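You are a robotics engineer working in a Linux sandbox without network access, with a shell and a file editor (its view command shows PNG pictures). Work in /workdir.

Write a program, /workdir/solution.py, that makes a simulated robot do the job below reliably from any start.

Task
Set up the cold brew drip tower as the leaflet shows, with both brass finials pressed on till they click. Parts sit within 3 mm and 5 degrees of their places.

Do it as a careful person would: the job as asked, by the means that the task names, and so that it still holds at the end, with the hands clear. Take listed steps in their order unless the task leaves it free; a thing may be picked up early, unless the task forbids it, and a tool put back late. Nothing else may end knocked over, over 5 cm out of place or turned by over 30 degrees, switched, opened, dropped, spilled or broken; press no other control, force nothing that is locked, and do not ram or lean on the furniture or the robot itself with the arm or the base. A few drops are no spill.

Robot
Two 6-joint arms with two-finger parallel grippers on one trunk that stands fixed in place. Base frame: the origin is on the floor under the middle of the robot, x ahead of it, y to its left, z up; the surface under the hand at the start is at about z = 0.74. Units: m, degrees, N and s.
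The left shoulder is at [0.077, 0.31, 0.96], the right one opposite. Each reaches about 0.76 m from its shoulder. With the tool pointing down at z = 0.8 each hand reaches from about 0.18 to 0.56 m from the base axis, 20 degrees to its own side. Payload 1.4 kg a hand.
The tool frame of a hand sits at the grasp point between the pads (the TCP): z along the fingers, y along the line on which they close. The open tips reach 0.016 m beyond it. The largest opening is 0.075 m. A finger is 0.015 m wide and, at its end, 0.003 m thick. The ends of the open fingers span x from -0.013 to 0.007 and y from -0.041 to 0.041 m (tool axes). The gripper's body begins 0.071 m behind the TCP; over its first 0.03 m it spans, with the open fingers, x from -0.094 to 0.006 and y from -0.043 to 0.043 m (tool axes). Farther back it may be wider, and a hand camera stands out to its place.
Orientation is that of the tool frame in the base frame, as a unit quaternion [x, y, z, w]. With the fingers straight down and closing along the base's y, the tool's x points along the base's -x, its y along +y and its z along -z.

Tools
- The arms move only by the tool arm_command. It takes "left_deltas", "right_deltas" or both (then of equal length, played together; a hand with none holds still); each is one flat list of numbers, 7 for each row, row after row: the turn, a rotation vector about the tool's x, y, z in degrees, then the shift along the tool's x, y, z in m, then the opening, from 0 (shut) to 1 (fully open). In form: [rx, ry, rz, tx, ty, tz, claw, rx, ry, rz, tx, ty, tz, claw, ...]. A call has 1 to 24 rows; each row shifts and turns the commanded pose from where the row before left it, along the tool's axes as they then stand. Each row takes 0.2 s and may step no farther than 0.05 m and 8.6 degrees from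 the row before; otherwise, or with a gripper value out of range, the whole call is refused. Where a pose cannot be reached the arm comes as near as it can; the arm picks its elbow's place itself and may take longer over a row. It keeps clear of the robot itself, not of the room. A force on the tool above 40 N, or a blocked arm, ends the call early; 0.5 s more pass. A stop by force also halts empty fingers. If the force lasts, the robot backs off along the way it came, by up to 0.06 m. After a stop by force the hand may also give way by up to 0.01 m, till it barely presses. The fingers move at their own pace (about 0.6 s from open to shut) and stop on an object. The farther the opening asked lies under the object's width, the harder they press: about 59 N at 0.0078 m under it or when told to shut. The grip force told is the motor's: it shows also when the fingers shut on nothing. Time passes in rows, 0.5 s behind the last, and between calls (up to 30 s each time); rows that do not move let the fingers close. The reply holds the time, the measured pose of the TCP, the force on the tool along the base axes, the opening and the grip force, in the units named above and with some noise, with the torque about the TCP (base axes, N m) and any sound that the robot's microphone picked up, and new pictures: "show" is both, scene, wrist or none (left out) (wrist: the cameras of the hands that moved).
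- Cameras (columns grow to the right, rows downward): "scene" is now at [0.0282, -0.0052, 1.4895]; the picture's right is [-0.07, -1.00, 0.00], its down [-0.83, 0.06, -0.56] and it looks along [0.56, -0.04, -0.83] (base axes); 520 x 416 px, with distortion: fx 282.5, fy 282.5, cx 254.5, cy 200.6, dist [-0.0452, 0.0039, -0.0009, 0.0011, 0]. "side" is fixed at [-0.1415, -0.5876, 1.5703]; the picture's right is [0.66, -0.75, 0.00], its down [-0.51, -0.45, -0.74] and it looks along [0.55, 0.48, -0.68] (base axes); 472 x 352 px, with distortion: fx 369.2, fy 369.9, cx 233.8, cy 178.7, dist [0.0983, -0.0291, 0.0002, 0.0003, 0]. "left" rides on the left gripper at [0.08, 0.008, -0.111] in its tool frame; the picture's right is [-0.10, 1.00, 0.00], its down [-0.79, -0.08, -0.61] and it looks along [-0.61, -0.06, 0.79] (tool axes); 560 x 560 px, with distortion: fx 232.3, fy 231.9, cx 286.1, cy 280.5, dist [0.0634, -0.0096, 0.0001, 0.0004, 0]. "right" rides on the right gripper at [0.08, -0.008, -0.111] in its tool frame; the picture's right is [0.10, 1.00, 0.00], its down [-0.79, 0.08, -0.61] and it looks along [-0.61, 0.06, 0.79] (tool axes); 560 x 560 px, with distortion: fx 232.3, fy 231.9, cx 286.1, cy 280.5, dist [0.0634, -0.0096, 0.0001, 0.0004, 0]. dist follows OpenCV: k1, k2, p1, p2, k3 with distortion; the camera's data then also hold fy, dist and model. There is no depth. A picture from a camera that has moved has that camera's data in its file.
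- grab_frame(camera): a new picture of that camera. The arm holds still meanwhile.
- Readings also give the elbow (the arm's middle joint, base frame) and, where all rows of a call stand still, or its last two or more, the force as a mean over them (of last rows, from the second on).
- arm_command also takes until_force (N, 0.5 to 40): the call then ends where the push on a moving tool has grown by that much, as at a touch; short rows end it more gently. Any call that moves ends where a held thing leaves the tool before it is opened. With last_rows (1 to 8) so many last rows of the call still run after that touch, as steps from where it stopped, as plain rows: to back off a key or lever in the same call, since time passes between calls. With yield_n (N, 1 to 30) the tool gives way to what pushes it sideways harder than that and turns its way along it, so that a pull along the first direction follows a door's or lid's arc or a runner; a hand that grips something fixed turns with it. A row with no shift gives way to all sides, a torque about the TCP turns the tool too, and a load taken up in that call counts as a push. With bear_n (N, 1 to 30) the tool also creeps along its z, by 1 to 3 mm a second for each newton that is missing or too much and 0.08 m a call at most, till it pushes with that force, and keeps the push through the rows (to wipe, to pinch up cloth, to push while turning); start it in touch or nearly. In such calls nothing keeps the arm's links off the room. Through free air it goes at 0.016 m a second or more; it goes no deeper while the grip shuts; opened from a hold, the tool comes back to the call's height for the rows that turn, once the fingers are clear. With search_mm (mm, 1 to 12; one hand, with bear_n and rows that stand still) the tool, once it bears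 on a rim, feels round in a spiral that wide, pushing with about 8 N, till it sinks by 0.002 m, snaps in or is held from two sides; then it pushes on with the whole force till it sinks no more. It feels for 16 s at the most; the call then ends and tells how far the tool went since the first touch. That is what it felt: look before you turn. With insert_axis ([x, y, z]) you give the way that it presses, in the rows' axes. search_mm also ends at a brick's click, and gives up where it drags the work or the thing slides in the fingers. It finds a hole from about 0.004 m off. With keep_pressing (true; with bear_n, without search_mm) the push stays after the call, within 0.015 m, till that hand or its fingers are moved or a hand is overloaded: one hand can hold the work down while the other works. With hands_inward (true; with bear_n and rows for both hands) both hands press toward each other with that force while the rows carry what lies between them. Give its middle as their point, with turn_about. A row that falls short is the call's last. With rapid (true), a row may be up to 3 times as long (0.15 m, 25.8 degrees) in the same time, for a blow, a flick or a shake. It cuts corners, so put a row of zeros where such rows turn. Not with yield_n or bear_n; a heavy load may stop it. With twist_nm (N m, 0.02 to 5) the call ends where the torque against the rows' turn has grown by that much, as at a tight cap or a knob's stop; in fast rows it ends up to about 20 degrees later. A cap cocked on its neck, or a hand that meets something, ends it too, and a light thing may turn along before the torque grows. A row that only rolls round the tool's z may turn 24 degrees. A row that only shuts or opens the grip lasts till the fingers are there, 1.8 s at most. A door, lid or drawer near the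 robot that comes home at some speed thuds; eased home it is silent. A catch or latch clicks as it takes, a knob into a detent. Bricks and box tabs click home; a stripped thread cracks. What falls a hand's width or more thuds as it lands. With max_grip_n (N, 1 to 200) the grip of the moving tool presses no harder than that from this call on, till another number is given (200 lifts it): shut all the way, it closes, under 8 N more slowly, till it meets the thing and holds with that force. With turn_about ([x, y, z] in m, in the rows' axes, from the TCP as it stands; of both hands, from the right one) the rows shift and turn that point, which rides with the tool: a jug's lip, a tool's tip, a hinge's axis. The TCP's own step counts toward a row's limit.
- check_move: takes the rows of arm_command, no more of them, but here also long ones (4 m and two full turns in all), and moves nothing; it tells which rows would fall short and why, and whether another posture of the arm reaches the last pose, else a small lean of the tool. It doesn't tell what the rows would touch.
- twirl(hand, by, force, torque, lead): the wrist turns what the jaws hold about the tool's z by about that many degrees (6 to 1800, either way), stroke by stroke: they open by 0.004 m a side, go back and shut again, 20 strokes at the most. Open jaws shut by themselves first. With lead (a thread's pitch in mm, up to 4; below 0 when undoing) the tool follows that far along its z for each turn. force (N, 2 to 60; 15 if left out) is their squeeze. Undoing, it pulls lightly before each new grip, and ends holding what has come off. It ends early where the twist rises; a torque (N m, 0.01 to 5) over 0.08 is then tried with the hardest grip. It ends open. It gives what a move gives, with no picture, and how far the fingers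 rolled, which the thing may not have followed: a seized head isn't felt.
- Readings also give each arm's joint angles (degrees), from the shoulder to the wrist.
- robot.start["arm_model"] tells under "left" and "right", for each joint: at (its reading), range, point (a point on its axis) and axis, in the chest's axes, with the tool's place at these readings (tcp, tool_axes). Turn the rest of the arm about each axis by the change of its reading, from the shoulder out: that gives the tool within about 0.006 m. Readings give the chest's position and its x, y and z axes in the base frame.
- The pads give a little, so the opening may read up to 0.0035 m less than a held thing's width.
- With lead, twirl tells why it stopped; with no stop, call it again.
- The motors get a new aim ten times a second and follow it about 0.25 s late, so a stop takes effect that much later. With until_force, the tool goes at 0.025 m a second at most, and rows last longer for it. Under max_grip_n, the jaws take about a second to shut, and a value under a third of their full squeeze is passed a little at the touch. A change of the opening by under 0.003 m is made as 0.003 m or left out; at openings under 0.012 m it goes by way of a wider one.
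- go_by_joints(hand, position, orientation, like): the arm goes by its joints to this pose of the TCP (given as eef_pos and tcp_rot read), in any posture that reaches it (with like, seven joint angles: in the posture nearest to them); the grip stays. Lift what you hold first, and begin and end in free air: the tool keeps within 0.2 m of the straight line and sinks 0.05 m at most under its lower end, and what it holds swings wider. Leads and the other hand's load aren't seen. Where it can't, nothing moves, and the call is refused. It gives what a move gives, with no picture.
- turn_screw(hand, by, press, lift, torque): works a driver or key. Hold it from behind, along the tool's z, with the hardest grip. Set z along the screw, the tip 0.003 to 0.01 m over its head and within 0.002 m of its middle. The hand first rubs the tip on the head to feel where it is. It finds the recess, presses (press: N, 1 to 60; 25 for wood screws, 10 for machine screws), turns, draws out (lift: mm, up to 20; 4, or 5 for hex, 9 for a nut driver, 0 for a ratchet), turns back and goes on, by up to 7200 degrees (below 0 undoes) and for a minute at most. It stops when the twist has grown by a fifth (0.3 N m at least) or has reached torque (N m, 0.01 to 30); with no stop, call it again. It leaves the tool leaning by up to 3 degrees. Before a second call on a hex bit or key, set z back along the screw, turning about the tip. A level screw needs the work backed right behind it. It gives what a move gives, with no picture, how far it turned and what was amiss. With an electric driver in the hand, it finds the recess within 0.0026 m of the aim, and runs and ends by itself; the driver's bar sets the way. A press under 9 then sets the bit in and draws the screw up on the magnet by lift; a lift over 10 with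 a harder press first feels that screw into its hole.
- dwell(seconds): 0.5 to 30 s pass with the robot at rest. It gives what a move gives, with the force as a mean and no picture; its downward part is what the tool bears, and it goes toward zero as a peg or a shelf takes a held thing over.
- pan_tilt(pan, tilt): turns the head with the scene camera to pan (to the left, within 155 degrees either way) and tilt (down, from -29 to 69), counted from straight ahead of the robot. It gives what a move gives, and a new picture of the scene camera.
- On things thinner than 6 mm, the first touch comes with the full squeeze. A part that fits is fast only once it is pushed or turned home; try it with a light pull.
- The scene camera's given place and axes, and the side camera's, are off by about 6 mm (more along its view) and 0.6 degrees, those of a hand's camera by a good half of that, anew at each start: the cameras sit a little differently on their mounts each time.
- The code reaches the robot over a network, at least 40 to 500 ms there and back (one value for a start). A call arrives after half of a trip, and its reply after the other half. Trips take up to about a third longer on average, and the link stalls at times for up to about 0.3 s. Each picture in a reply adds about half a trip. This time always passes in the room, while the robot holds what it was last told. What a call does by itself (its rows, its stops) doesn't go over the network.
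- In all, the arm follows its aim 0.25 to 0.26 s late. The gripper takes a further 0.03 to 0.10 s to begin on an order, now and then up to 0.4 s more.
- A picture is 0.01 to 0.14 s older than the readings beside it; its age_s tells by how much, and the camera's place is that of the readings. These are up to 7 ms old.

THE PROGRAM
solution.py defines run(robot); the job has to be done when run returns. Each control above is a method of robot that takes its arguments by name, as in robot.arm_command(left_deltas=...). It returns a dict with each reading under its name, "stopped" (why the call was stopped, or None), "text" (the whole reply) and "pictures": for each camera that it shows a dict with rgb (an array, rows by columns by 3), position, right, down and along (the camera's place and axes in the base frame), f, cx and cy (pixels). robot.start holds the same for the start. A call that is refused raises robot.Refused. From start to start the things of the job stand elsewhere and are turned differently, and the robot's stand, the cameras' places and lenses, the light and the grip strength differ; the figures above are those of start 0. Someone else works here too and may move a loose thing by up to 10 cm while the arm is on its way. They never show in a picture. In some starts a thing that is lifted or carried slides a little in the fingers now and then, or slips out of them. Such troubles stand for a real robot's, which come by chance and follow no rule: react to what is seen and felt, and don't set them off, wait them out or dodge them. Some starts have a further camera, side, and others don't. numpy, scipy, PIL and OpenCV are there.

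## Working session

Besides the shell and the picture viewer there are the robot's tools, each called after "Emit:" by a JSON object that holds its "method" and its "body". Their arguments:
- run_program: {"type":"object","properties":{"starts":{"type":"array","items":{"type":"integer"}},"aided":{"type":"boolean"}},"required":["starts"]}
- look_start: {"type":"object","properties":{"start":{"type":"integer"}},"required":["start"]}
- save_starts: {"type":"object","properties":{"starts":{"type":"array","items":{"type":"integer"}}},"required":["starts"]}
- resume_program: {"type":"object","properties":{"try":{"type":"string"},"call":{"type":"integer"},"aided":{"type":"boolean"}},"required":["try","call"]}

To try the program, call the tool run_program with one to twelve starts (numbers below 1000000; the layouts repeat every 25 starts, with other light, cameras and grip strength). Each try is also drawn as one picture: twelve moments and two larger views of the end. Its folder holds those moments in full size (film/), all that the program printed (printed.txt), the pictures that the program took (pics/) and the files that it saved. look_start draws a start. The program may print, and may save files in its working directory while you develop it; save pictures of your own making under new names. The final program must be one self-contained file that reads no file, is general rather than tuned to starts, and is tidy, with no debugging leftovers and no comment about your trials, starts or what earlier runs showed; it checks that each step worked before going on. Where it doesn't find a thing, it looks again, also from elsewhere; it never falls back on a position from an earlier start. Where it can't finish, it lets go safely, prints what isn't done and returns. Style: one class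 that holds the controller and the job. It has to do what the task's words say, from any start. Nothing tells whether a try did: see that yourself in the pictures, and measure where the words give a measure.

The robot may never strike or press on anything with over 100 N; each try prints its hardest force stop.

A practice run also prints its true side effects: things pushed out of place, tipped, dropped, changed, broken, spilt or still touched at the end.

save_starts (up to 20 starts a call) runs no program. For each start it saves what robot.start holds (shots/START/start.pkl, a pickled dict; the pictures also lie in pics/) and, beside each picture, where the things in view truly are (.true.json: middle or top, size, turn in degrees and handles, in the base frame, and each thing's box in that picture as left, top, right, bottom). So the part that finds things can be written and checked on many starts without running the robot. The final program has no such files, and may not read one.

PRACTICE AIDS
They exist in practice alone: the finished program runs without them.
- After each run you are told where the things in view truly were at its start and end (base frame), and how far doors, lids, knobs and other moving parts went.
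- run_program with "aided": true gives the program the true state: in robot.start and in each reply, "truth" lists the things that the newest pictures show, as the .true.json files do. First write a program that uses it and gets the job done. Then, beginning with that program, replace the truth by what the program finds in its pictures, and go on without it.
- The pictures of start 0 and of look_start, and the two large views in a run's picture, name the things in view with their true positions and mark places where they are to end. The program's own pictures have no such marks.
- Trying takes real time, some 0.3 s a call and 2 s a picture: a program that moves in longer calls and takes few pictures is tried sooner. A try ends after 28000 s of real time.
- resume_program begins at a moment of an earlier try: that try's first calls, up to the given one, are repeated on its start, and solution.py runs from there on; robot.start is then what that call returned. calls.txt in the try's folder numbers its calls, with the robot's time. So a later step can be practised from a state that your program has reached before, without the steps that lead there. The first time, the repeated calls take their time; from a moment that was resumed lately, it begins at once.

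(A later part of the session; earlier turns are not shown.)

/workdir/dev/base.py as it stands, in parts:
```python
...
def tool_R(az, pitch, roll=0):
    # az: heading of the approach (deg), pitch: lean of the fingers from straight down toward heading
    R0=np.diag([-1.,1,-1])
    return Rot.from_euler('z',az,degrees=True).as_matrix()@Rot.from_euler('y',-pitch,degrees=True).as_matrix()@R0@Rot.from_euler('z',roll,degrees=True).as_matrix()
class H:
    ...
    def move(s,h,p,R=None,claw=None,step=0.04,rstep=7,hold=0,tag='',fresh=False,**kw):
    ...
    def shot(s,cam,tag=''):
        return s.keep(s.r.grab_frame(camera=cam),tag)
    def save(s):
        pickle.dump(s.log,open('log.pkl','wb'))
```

```bash
cd /workdir/runs/004_start0; ls . pics film; head -c 4200 printed.txt; cat calls.txt | cut -c1-200 | tail -12
```

```text
.:
calls.txt
film
film.png
log.pkl
pics
printed.txt
solution.py

film:
00_0s.png
01_6s.png
02_6s.png
03_11s.png
04_16s.png
05_16s.png
06_21s.png
07_21s.png
08_26s.png
09_31s.png
10_31s.png
11_32s.png

pics:
000_left.json
000_left.png
000_right.json
000_right.png
000_scene.json
000_scene.png
000_side.json
000_side.png
035_right.json
035_right.png
037_right.json
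037_right.png
039_right.json
039_right.png
042_right.json
042_right.png
['Refused', 'start']
a right t 1.2 err mm [0.  0.  0.5] deg [ 0.1 -0.3 -0.1] F [-4.9, -0.1, -4.1] stop None q [-0.1, 25.6, 0.0, 68.3, 85.7, 89.9, 0.0]
clock: 1.2
left_eef_pos: [0.2688, 0.4537, 0.9626]
left_tcp_rot: [-0.001, 1.0, 0.003, 0.0]
left_force: [-0.6, 0.3, -0.9]
left_wrist_torque: [0.02, -0.03, 0.01]
left_opening: 0.0751
left_grip_force: 0.0
left_joint angles: [-31.1, 5.1, 0.0, 103.1, 71.5, 90.3, -31.1]
left_elbow: [0.097, 0.323, 1.2229]
right_eef_pos: [0.4, -0.3, 1.0005]
right_tcp_rot: [0.001, 1.0, 0.001, 0.003]
right_force: [-4.9, -0.1, -4.1]
right_wrist_torque: [0.0, -0.04, -0.02]
right_opening: 0.0751
right_grip_force: 0.1
right_joint angles: [-0.1, 25.6, 0.0, 68.3, 85.7, 89.9, 0.0]
right_elbow: [0.1941, -0.2999, 1.198]
right joints allow a turn about the tool's z of: [120.0, -120.0]
chest position: [-0.0001, -0.0, 0.9601]
chest axes: [[1.0, 0.0, 0.0], [0.0, 1.0, 0.0], [0.0, 0.0, 1.0]]
head pan, tilt: [-4.0, 56.0]
still right t 2.2 err mm [0.7 0.2 0.4] deg [ 0.1  0.  -0.1] F [-4.3, -0.3, -2.0] stop None q [0.0, 26.1, 0.0, 67.6, 86.2, 89.9, 0.1]
still right t 3.1 err mm [0.7 0.2 0.4] deg [ 0.1  0.  -0.1] F [-2.8, 0.0, -1.3] stop None q [0.0, 26.1, 0.0, 67.6, 86.2, 89.9, 0.1]
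still right t 3.9 err mm [0.7 0.2 0.5] deg [ 0.1  0.  -0.1] F [-3.2, 0.1, -2.4] stop None q [0.0, 26.1, 0.0, 67.6, 86.2, 89.9, 0.1]
x2 right t 4.8 err mm [ 0.3  0.2 -0.4] deg [ 0.1  0.  -0.1] F [-2.9, -0.5, -0.4] stop None q [0.0, 26.6, 0.0, 67.1, 86.3, 89.9, 0.1]
x2 right t 5.6 err mm [ 0.5 -0.3  0.1] deg [ 0.1  0.  -0.2] F [-4.0, -0.2, -1.9] stop None q [-0.1, 27.1, 0.0, 66.2, 86.6, 89.9, 0.1]
x2 right t 6.5 err mm [ 0.4 -0.1  0.1] deg [ 0.1  0.  -0.2] F [-7.7, 0.2, -3.1] stop None q [-0.1, 27.7, 0.0, 65.4, 86.9, 89.9, 0.1]
x2 right t 7.4 err mm [ 0.2 -0.7 -0.4] deg [ 0.1  0.1 -0.2] F [-7.4, -0.5, -2.5] stop None q [-0.1, 28.2, 0.0, 64.8, 87.1, 89.9, 0.1]
x2 right t 8.2 err mm [-0.  -0.5  0.4] deg [ 0.1  0.  -0.2] F [-6.3, 0.1, -4.2] stop None q [-0.1, 28.7, 0.0, 63.9, 87.5, 89.9, 0.1]
x2 right t 9.1 err mm [ 0.3 -0.9  0.6] deg [ 0.1  0.  -0.2] F [-5.7, 0.3, -1.7] stop None q [-0.2, 29.3, 0.0, 62.8, 87.9, 89.9, 0.1]
y2 right t 10.0 err mm [ 0.3 -1.3  0.7] deg [ 0.1  0.  -0.1] F [1.1, -0.5, -0.5] stop None q [0.1, 29.3, 0.0, 62.9, 87.8, 89.9, 0.2]
y2 right t 10.9 err mm [-0.9 -0.7 -1. ] deg [0.  0.3 0. ] F [-1.6, -0.7, -1.6] stop None q [0.4, 29.2, 0.0, 63.4, 87.7, 90.0, 0.4]
y2 right t 11.7 err mm [-0.6 -0.6 -0.6] deg [0.  0.2 0.1] F [1.5, -0.5, -0.6] stop None q [0.7, 29.2, 0.0, 63.3, 87.7, 90.0, 0.7]
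y2 right t 12.6 err mm [-0.6 -0.6 -0.6] deg [0.  0.2 0.1] F [0.5, -1.4, -1.8] stop None q [1.1, 29.2, 0.0, 63.3, 87.7, 89.9, 1.0]
y2 right t 13.5 err mm [-0.5 -0.2 -0.5] deg [0.1 0.1 0. ] F [-0.5, 0.0, -1.3] stop None q [1.4, 29.2, 0.0, 63.3, 87.7, 89.9, 1.4]
y2 right t 14.4 err mm [0.2 0.2 0. ] deg [0.1 0.  0. ] F [2.7, -0.5, 0.8] stop None q [1.8, 29.3, 0.0, 63.1, 87.6, 89.9, 1.8]
z2 right t 15.2 err mm [ 0.4  0.1 -0.9] deg [ 0.1 -0.1  0. ] F [-2.5, 0.2, -1.3] stop None q [1.7, 29.3, 0.0, 62.8, 87.8, 89.9, 1.7]
z2 right t 16.1 err mm [-0.6 -0.3 -1.5] deg [ 0.1 -0.3  0. ] F [7.4, 0.1, 2.8] stop None q [1.7, 28.7, 0.0, 63.3, 87.6, 90.0, 1.7]
z2 right t 16.9 err mm [-0.8 -0.3 -3.7] deg [ 0.1 -0.3 -0.1] F [4.0, 0.0, 1.2] stop None q [1.7, 28.7, 0.0, 63.3, 87.6, 90.0, 1.7]
z2 right t 17.8 err mm [-1.5 -0.2 -4.4] deg [ 0.1 -0.5  0. ] F [2.9, -1.0, -0.8] stop None q [1.7, 28.5, 0.0, 63.3, 87.7, 90.0, 1.7]
z2 right t 18.7 err mm [-1.5 -0.3 -5.7] deg [ 0.1 -0.6  0. ] F [2.9, 0.2, 0.7] stop None q [1.7, 28.4, 0.0, 63.3, 87.7, 90.0, 1.7]
z2 right t 19.6 err mm [-1.5 -0.3 -7.8] deg [ 0.1 -0.6  0. ] F [3.6, -0.2, 2.0] stop None q [1.7, 28.4, 0.0, 63.3, 87.7, 90.0, 1.7]
z-2 right t 20.5 err mm [-2.9 -0.1 -7.3] deg [ 0.1 -0.3  0. ] F [3.9, -0.4, 1.9] stop None q [1.7, 28.2, 0.0, 63.9, 87.5, 90.0, 1.7]
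z-2 right t 21.3 err mm [-2.5 -0.4 -6. ] deg [ 0.1 -0.3 -0.1] F [2.3, -0.5, 1.1] stop None q [1.7, 28.2, 0.0, 64.1, 87.3, 90.0, 1.7]
z-2 right t 22.2 err mm [-2.6 -0.5 -6.4] deg [ 0.1 -0.3 -0.1] F [4.4, -0.1, 2.0] stop None q [1.7, 28.1, 0.0, 64.9, 86.7, 90.0, 1.7]
z-2 right t 23.0 err mm [-2.7 -0.6 -7.2] deg [ 0.1 -0.3 -0.1] F [-5.6, -0.4, -2.0] stop None 25 22.2 s arm_command
26 23.0 s arm_command
27 23.9 s arm_command
28 24.7 s arm_command
29 26.4 s arm_command
30 26.6 s grab_frame
31 27.9 s arm_command
32 28.1 s grab_frame
33 29.6 s arm_command
34 29.8 s grab_frame
35 31.5 s arm_command
36 31.6 s grab_frame
```

```bash
cd /workdir; python3 -c "
from PIL import Image
W=Image.new('RGB',(1120*2,700*2))
for j,n in enumerate(['035','037','039','042']):
    im=Image.open(f'runs/004_start0/pics/{n}_right.png').rotate(180)
    im=im.crop((0,130,560,480)) if j<3 else im.crop((0,180,560,530))
    W.paste(im.resize((1120,700),Image.LANCZOS),((j%2)*1120,(j//2)*700))
W.save('v/a.png')
"
```

```text
(no output)
```

View /workdir/v/a.png

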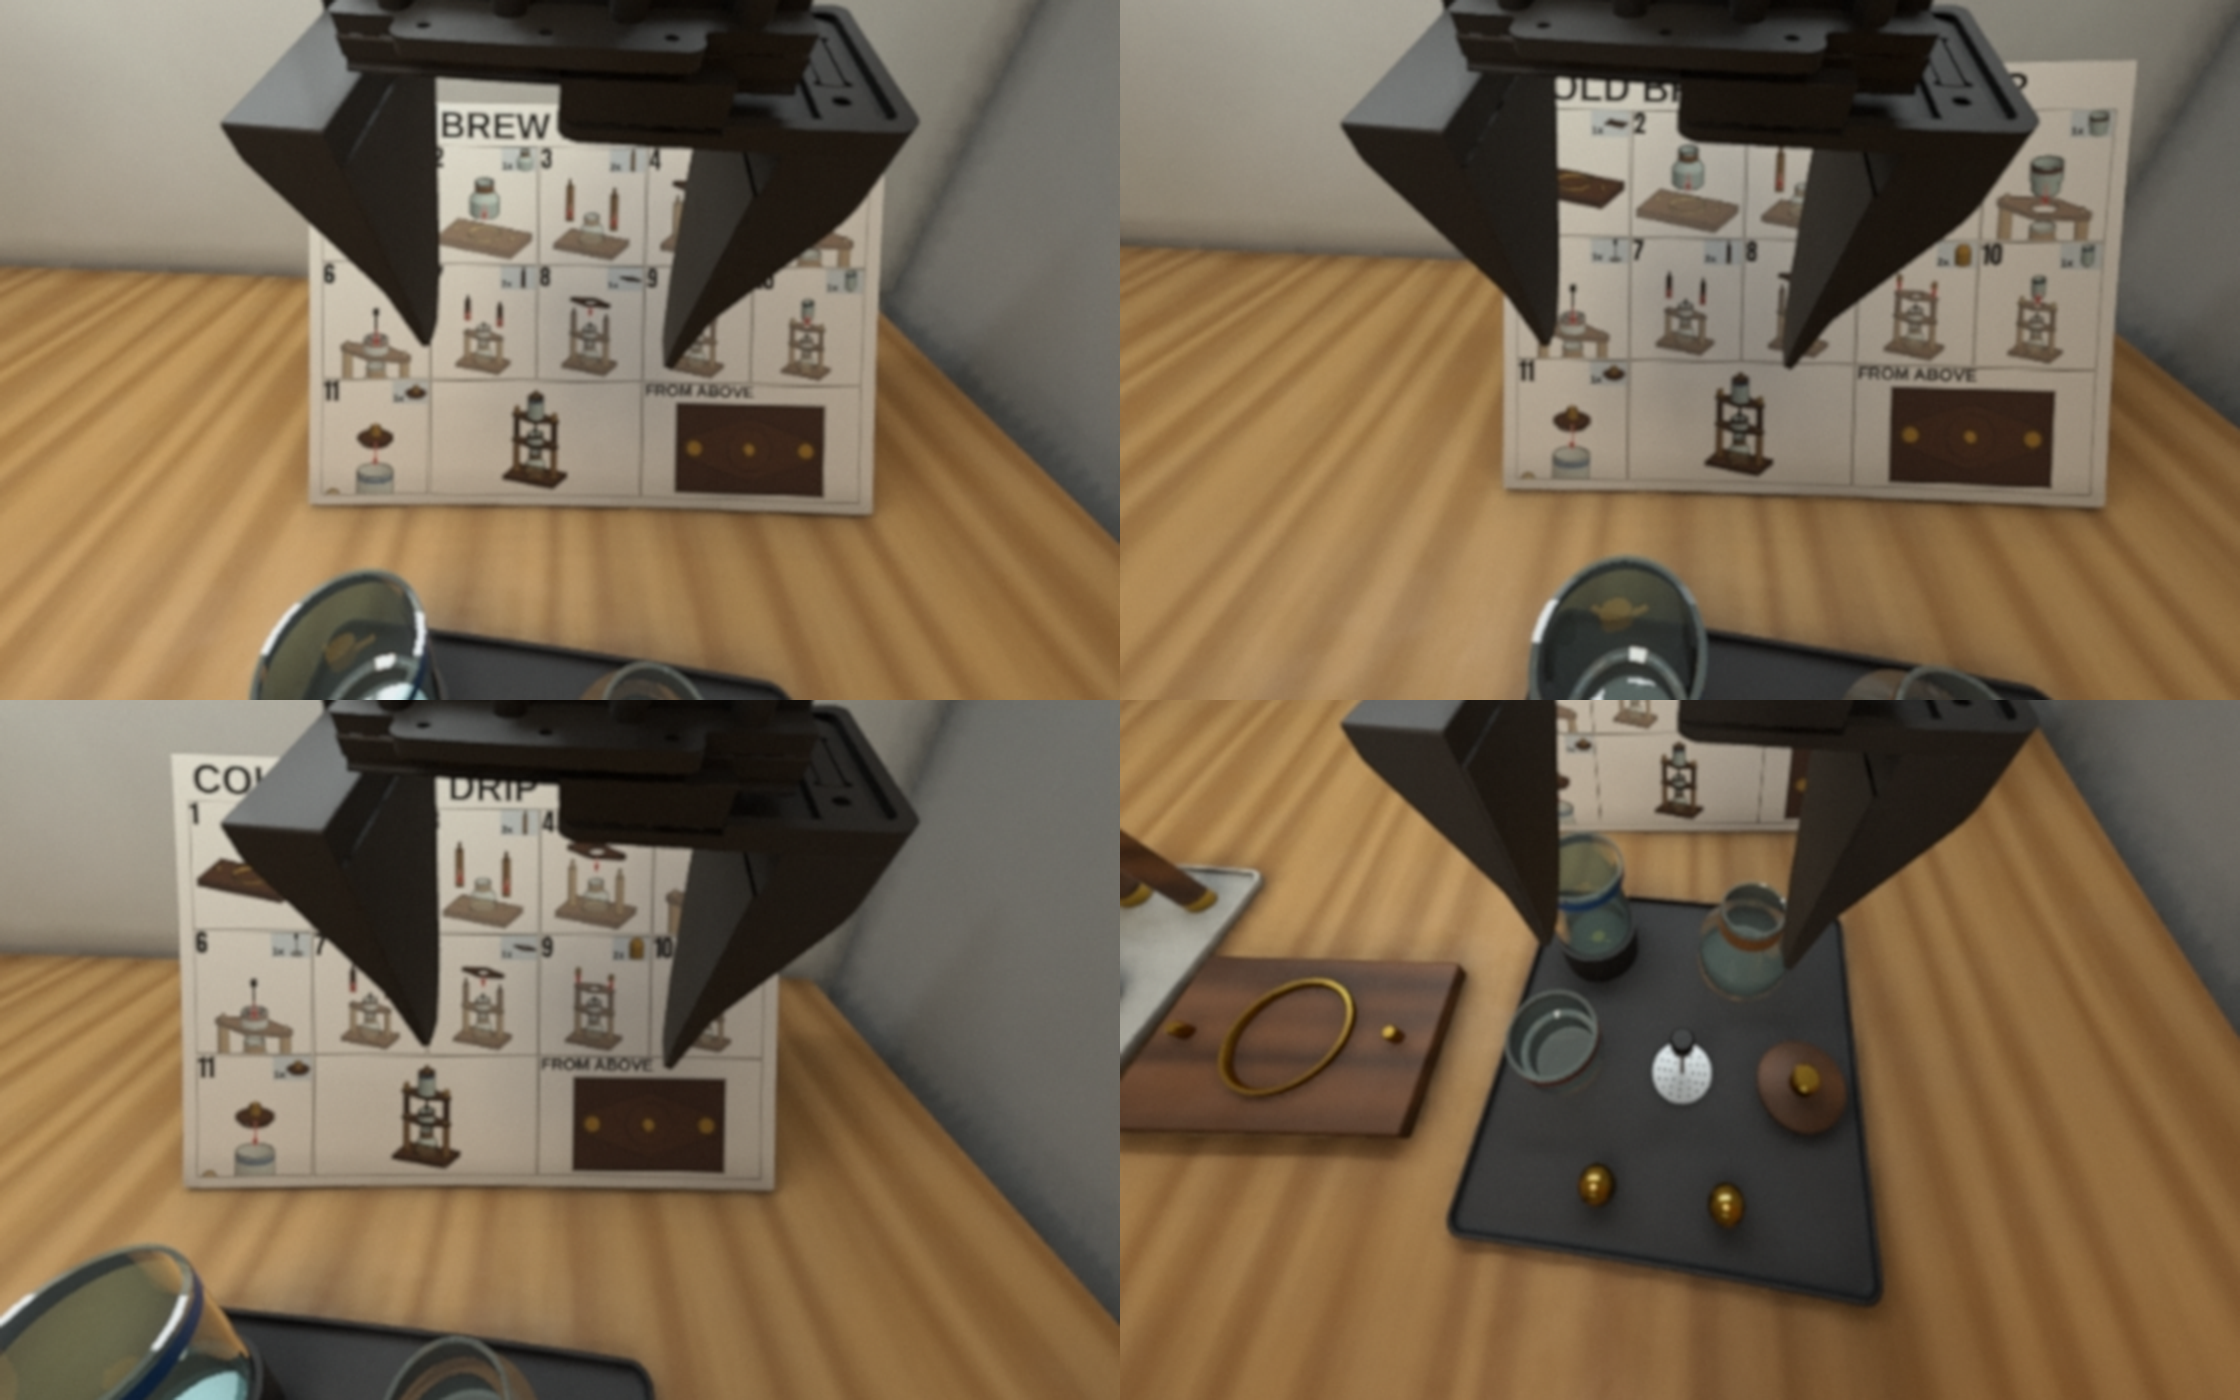

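```bash
cd /workdir; cat > dev/kin.py <<'E'
import numpy as np
from scipy.spatial.transform import Rotation as Rot
L1,L2,L3,L4,OFF=0.264,0.2523,0.074,0.166,0.044
LIM=np.array([[-148,148],[-88,118],[2,175],[-88,88],[2,178],[-118,118]],float)
def ik(hand,p,R):
    sg=1 if hand=='right' else -1
    W=p-OFF*R[:,0]-L4*R[:,2]-np.array([0.06,-0.3*sg,0.96])
    a=np.arctan2(W[1],W[0]); e=np.array([np.cos(a),np.sin(a),0]); n=np.array([-np.sin(a),np.cos(a),0])
    z=R[:,2]
    th=np.arctan2(z@e,z[2])%(2*np.pi)
    out=np.arcsin(np.clip(z@n,-1,1))
    r=W@e-0.02-L3*np.sin(th); h=W[2]-L3*np.cos(th)
    d=np.hypot(r,h); c=(d*d-L1*L1-L2*L2)/(2*L1*L2)
    el=np.arccos(np.clip(c,-1,1))
    q2=np.arctan2(r,h)-np.arctan2(L2*np.sin(el),L1+L2*np.cos(el))
    q3=el+np.radians(13.77); q4=th-q2-q3
    x0=np.cos(th)*e-np.sin(th)*np.array([0,0,1.]); y0=np.cross(z,x0)
    q6=np.arctan2(R[:,0]@y0,R[:,0]@x0)
    q=np.degrees([sg*a,q2,q3,q4,np.pi/2+sg*out,sg*q6])
    return q,L1+L2-d
def margin(hand,p,R):
    q,s=ik(hand,p,R)
    return min(np.min(q-LIM[:,0]),np.min(LIM[:,1]-q),s*1000/2)
E
python3 - <<'E'
import sys,pickle; sys.path.insert(0,'/workdir/dev')
from kin import *; from base import tool_R
for l in pickle.load(open('/workdir/runs/004_start0/log.pkl','rb'))[-8::2]+[pickle.load(open('/workdir/shots/4/start.pkl','rb'))]:
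  for h in ('left','right'):
    print(h,np.round(ik(h,np.array(l[h+'_eef_pos']),Rot.from_quat(l[h+'_tcp_rot']).as_matrix())[0],1),l[h+'_joint angles'])
def rng(h,p):
    sg=1 if h=='right' else -1
    az0=np.degrees(np.arctan2(p[1]+0.3*sg,p[0]-0.06))
    ok=[pt for pt in range(0,95,5) if margin(h,np.array(p),tool_R(az0,pt))>2]
    neg=[(pt,da) for pt in range(-90,0,5) for da in range(-180,180,10) if margin(h,np.array(p),tool_R(az0+da,pt))>2]
    return (ok[0],ok[-1]) if ok else None, (neg[0],neg[-1]) if neg else None
print('far pillar',rng('left',[0.496,-0.21,0.87]),rng('left',[0.496,-0.21,0.99]))
print('pillar pick',rng('left',[0.622,0.187,0.84]),rng('left',[0.515,0.22,0.84]))
print('plate pick',rng('left',[0.304,0.132,0.76]),rng('left',[0.527,0.278,0.76]))
print('plate place',rng('left',[0.483,-0.134,1.01]),rng('left',[0.48,0.07,1.01]))
print('finial',rng('right',[0.505,0.149,1.02]),rng('right',[0.5,0.055,1.02]),rng('left',[0.505,0.149,1.02]))
print('finial pick',rng('right',[0.305,-0.35,0.76]),rng('left',[0.421,-0.145,0.76]),rng('left',[0.405,-0.25,0.76]))
for p in ([0.505,0.074],[0.529,0.015],[0.45,-0.02],[0.41,-0.12]):
    print('lid',p,rng('right',p+[1.10]),rng('left',p+[1.10]))
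E
```

```text
left [-31.1   5.2 103.2  71.4  89.7 -31. ] [-31.1, 5.1, 0.0, 103.1, 71.5, 90.3, -31.0]
right [ 0.  56.1 17.7 85.1 89.8  0.3] [0.0, 57.1, 0.0, 15.5, 86.2, 90.2, 0.4]
left [-31.1   5.1 103.2  71.4  89.7 -31. ] [-31.1, 5.1, 0.0, 103.1, 71.5, 90.3, -31.0]
right [ 7.1 61.  13.8 85.  87.6  6.8] [7.1, 60.1, 0.0, 15.6, 84.0, 92.4, 6.7]
left [-31.1   5.1 103.3  71.4  89.7 -31.1] [-31.1, 5.1, 0.0, 103.1, 71.5, 90.3, -31.0]
right [-9.1 61.4 13.8 84.4 93.  -8.2] [-9.1, 60.1, 0.0, 16.3, 83.0, 87.0, -8.2]
left [-31.1   5.2 103.2  71.4  89.7 -31. ] [-31.1, 5.1, 0.0, 103.1, 71.5, 90.3, -31.0]
right [ 0.4 29.7 68.3 85.7 90.4  0.3] [0.4, 29.8, 0.0, 68.1, 85.8, 89.7, 0.3]
left [-41.6   3.8  91.9  84.   89.6 -41.6] [-41.7, 3.8, 0.0, 91.9, 84.1, 90.4, -41.7]
right [-25.    6.  102.6  71.6  89.5 -24.8] [-25.0, 5.9, 0.0, 102.6, 71.6, 90.4, -24.8]
far pillar ((50, 90), None) ((60, 90), None)
pillar pick ((25, 90), ((-80, -110), (-20, 120))) ((0, 80), ((-85, -110), (-5, 120)))
plate pick ((0, 55), ((-85, -120), (-5, 120))) ((0, 75), ((-85, -110), (-5, 120)))
plate place ((50, 90), None) ((20, 90), ((-85, -110), (-20, 120)))
finial ((55, 90), None) ((40, 90), ((-80, -110), (-50, 120))) ((20, 90), ((-85, -110), (-20, 120)))
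finial pick ((0, 40), ((-90, -120), (-5, 120))) ((25, 85), ((-60, -120), (-15, 120))) ((40, 90), None)
lid [0.505, 0.074] ((55, 90), None) ((40, 90), ((-85, -110), (-50, 120)))
lid [0.529, 0.015] ((50, 90), None) ((50, 90), ((-85, -110), (-60, 120)))
lid [0.45, -0.02] ((35, 90), ((-85, -110), (-45, 120))) ((40, 90), ((-85, -110), (-50, 120)))
lid [0.41, -0.12] ((25, 90), ((-80, -120), (-35, 120))) ((50, 90), ((-85, -110), (-60, 120)))
```

```bash
cd /workdir; sed -i 's/np.pi\/2+sg\*out/np.pi\/2-sg*out/' dev/kin.py; cat > dev/e2.py <<'E'
def run(robot):
    h=H(robot)
    def view(hand,p,az,pitch,tag,cams=None,claw=None):
        R=tool_R(az,pitch); p=np.array(p,float)
        m=margin(hand,p,R)
        if m<1: print('skip',tag,m); return
        h.move(hand,p,R,tag=tag,hold=2,claw=claw)
        for c in cams or [hand]: h.shot(c,tag)
    try:
        view('right',[0.36,-0.33,0.92],0,10,'gl0')
        view('right',[0.40,-0.29,0.87],0,10,'gl1')
        view('right',[0.38,-0.25,0.83],0,35,'fin')
        view('right',[0.38,-0.36,0.83],0,35,'lid')
        view('right',[0.38,-0.33,0.92],0,35,'up',[ 'scene'])
        view('right',[0.55,-0.34,0.91],0,50,'car')
        view('right',[0.53,-0.21,0.91],10,50,'wat')
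        view('right',[0.45,-0.12,0.93],30,40,'base0')
        view('right',[0.47,-0.05,0.83],35,45,'base1')
        view('right',[0.45,-0.08,0.98],45,45,'base2')
        view('right',[0.40,-0.10,1.05],75,85,'other')
        view('left',[0.40,0.23,0.92],0,0,'fr0',['left','right'])
        view('left',[0.40,0.12,1.05],0,45,'fr0',['right'])
        view('left',[0.40,0.12,1.05],-20,45,'fr0',['right'],claw=0.3)
        view('left',[0.40,0.23,0.92],0,0,'fr0',['scene'],claw=1)
        view('left',[0.42,0.23,0.83],0,0,'pl')
        view('left',[0.36,0.23,0.80],0,35,'pl')
        view('left',[0.50,0.29,0.86],0,50,'lp')
        view('left',[0.50,0.17,0.85],0,50,'sp')
        view('left',[0.50,0.17,0.95],0,50,'sp')
        view('left',[0.60,0.26,0.93],0,40,'top')
        view('left',[0.45,0.10,0.95],-30,40,'b')
        view('left',[0.48,0.03,0.83],-35,45,'b')
        view('left',[0.48,0.03,0.88],-35,45,'b',claw=0.3)
        view('left',[0.48,0.03,0.88],-35,45,'b',claw=0)
    finally:
        h.save()
E
cat dev/base.py dev/kin.py dev/e2.py > solution.py
```

```text
(no output)
```

Emit:
{"method": "run_program", "body": {"starts": [22], "aided": true}}

```text
start 22: the program ran to its end; ended at 58 s after 51 calls; force stops 0; side effects: none; picture: runs/005_start22/film.png
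truly, at the start (base frame, m): drip tower base middle [0.473, -0.018, 0.758], turned -92.0 degrees; long pillar middle [0.565, 0.32, 0.812], turned -90.0 degrees; long pillar middle [0.565, 0.26, 0.812], turned -90.0 degrees; holder plate middle [0.355, 0.23, 0.761], turned -90.0 degrees; short pillar middle [0.565, 0.2, 0.8], turned -90.0 degrees; short pillar middle [0.565, 0.14, 0.8], turned -90.0 degrees; holder plate middle [0.47, 0.23, 0.761], turned -90.0 degrees; small carafe middle [0.543, -0.335, 0.786], turned -90.0 degrees; grounds chamber middle [0.449, -0.21, 0.774], turned -90.0 degrees; stem filter middle [0.449, -0.295, 0.783], turned -90.0 degrees; water chamber middle [0.544, -0.215, 0.803], turned -90.0 degrees; chamber lid middle [0.448, -0.378, 0.76], turned -90.0 degrees; brass finial middle [0.374, -0.249, 0.758], turned -90.0 degrees; brass finial middle [0.373, -0.329, 0.758], turned -90.0 degrees; tower glass tray middle [0.469, -0.29, 0.762], turned -90.0 degrees; tower frame tray middle [0.45, 0.23, 0.748], turned -90.0 degrees
truly, at the end (base frame, m): drip tower base middle [0.473, -0.018, 0.758], turned -92.0 degrees; long pillar middle [0.565, 0.32, 0.812], turned -90.0 degrees; long pillar middle [0.565, 0.26, 0.812], turned -90.0 degrees; holder plate middle [0.355, 0.23, 0.761], turned -90.0 degrees; short pillar middle [0.565, 0.2, 0.8], turned -90.0 degrees; short pillar middle [0.565, 0.14, 0.8], turned -90.0 degrees; holder plate middle [0.47, 0.23, 0.761], turned -90.0 degrees; small carafe middle [0.543, -0.335, 0.786], turned -90.0 degrees; grounds chamber middle [0.449, -0.21, 0.774], turned -90.0 degrees; stem filter middle [0.449, -0.295, 0.783], turned -90.0 degrees; water chamber middle [0.544, -0.215, 0.803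], turned -90.0 degrees; chamber lid middle [0.448, -0.378, 0.76], turned -90.0 degrees; brass finial middle [0.374, -0.249, 0.758], turned -90.0 degrees; brass finial middle [0.373, -0.329, 0.758], turned -90.0 degrees; tower frame tray middle [0.45, 0.23, 0.748], turned -90.0 degrees; tower glass tray middle [0.469, -0.29, 0.762], turned -90.0 degrees
 -0.5] deg [-0.2  0.2  0.2] F [-0.3, -0.4, 1.2] stop None q [11.1, 17.2, 0.0, 113.4, -0.4, 90.8, 0.4]
base0 right t 16.9 err mm [ 0.3 -0.4 -0.8] deg [-0.1  0.  -0.3] F [2.7, 0.8, -0.8] stop None q [23.7, 10.8, 0.0, 110.8, 18.6, 86.1, -4.7]
base1 right t 19.1 err mm [ 0.7 -0.2  0.4] deg [ 0.  -0.1  0. ] F [0.9, 0.2, 1.3] stop None q [30.5, 28.8, 0.0, 114.4, -8.2, 86.9, -3.2]
base2 right t 21.4 err mm [ 0.5  0.2 -0.9] deg [ 0.3  0.1 -0.2] F [-2.1, 0.1, -1.5] stop None q [25.7, 10.0, 0.0, 102.6, 24.0, 76.4, -13.5]
other right t 24.4 err mm [ 0.9 -0.7  0.2] deg [-0.2 -0.2  0.1] F [-0.1, -0.1, 2.0] stop None q [8.2, -4.9, 0.0, 131.5, -23.7, 23.7, -12.1]
fr0 left t 27.3 err mm [0.3 0.3 0.4] deg [-0.2 -0.1  0. ] F [-4.4, 1.0, -1.0] stop None q [10.2, 27.1, 0.0, 84.5, 68.3, 89.8, 10.2]
fr0 left t 30.4 err mm [-1.3  0.  -0.6] deg [0.2 0.2 0.1] F [-0.3, 0.6, -1.7] stop None q [35.5, -1.3, 0.0, 97.7, 44.7, 114.3, 26.8]
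fr0 left t 32.4 err mm [ 0.   0.1 -0.1] deg [0.3 0.2 0.5] F [2.3, -1.6, 1.0] stop None q [30.4, -4.7, 0.0, 101.8, 38.8, 97.7, 7.6]
fr0 left t 35.5 err mm [0.1 0.7 0.2] deg [0.1 0.  0. ] F [0.4, -1.0, 1.2] stop None q [10.3, 27.1, 0.0, 84.5, 68.4, 90.1, 10.3]
pl left t 37.5 err mm [-0.1 -1.  -0.4] deg [0.1 0.  0.3] F [-0.7, 0.2, 1.0] stop None q [10.0, 37.0, 0.0, 90.3, 52.7, 90.1, 10.2]
pl left t 40.0 err mm [-0.4  0.6 -0.9] deg [-0.1  0.1 -0. ] F [3.1, -0.2, -0.8] stop None q [16.0, 7.6, 0.0, 148.4, -9.8, 99.0, 13.3]
lp left t 42.4 err mm [-0.5  1.3  0.8] deg [-0.1  0.1  0.5] F [-0.6, -0.8, 1.7] stop None q [1.5, 16.0, 0.0, 128.4, -14.3, 91.4, 1.3]
sp left t 44.7 err mm [0.7 0.7 0.7] deg [-0.3 -0.1  0. ] F [-0.6, 1.0, 0.8] stop None q [20.7, 21.9, 0.0, 122.7, -12.8, 105.6, 13.7]
sp left t 46.9 err mm [ 0.1  1.3 -1.7] deg [-0.1  0.2 -0. ] F [1.0, 0.8, -1.3] stop None q [20.6, 11.1, 0.0, 111.3, 9.6, 105.6, 13.7]
top left t 49.1 err mm [0.1 1.5 0.3] deg [-0.1 -0.3  0.3] F [-4.3, 0.6, 0.0] stop None q [4.8, 34.7, 0.0, 77.1, 28.1, 93.2, 4.0]
b left t 51.7 err mm [ 1.3 -0.9 -0.2] deg [-0.2  0.3  0.3] F [2.0, -0.7, -0.4] stop None q [26.6, 11.7, 0.0, 104.9, 23.5, 87.8, -2.2]
b left t 54.0 err mm [-0.1  1.6 -0.9] deg [-0.   0.   0.1] F [-6.1, 3.3, 0.7] stop None q [32.1, 31.9, 0.0, 109.4, -6.3, 88.0, -2.0]
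b left t 55.8 err mm [ 0.   0.4 -2.4] deg [ 0. -0. -0.] F [1.1, 0.7, -1.6] stop None q [32.2, 26.4, 0.0, 105.2, 3.5, 88.0, -2.0]
b left t 57.6 err mm [ 0.1  0.4 -2.2] deg [ 0. -0. -0.] F [0.2, 0.4, -1.3] stop None q [32.2, 26.4, 0.0, 105.2, 3.5, 88.0, -2.0]
```

```bash
cd /workdir; cat > dev/util.py <<'E'
import pickle,numpy as np,cv2
from PIL import Image
def pics(run):
    L=pickle.load(open(f'/workdir/runs/{run}/log.pkl','rb')); out=[]; last=None
    for l in L:
        if 'left_eef_pos' in l: last=l
        for c,p in l.get('pictures',{}).items(): out.append(dict(cam=c,pic=p,tag=l['tag'],state=last,truth=l.get('truth')))
    return out
def sheet(ims,name,cols=4,labels=None):
    h=max(i.shape[0] for i in ims); w=max(i.shape[1] for i in ims); rows=-(-len(ims)//cols)
    W=np.zeros((rows*h,cols*w,3),np.uint8)
    for j,im in enumerate(ims):
        im=np.ascontiguousarray(im).copy()
        cv2.putText(im,str(labels[j]) if labels else str(j),(4,18),0,0.6,(0,255,255),2)
        W[(j//cols)*h:(j//cols)*h+im.shape[0],(j%cols)*w:(j%cols)*w+im.shape[1]]=im
    Image.fromarray(W).save('/workdir/v/'+name)
def up(im): return im[::-1,::-1] if im.shape[0]==560 else im
E
python3 - <<'E'
import sys; sys.path.insert(0,'/workdir/dev')
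from util import *
P=pics('005_start22'); print([(i,p['cam'],p['tag']) for i,p in enumerate(P)])
sheet([up(p['pic']['rgb'])[140:] if p['cam']!='scene' else p['pic']['rgb'] for p in P[:12]],'a.png',4)
sheet([up(p['pic']['rgb'])[140:] if p['cam']!='scene' else p['pic']['rgb'] for p in P[12:]],'b.png',4,labels=list(range(12,40)))
E
```

```text
[(0, 'right', 'gl0'), (1, 'right', 'gl1'), (2, 'right', 'fin'), (3, 'right', 'lid'), (4, 'scene', 'up'), (5, 'right', 'car'), (6, 'right', 'wat'), (7, 'right', 'base0'), (8, 'right', 'base1'), (9, 'right', 'base2'), (10, 'right', 'other'), (11, 'left', 'fr0'), (12, 'right', 'fr0'), (13, 'right', 'fr0'), (14, 'right', 'fr0'), (15, 'scene', 'fr0'), (16, 'left', 'pl'), (17, 'left', 'pl'), (18, 'left', 'lp'), (19, 'left', 'sp'), (20, 'left', 'sp'), (21, 'left', 'top'), (22, 'left', 'b'), (23, 'left', 'b'), (24, 'left', 'b'), (25, 'left', 'b')]
```

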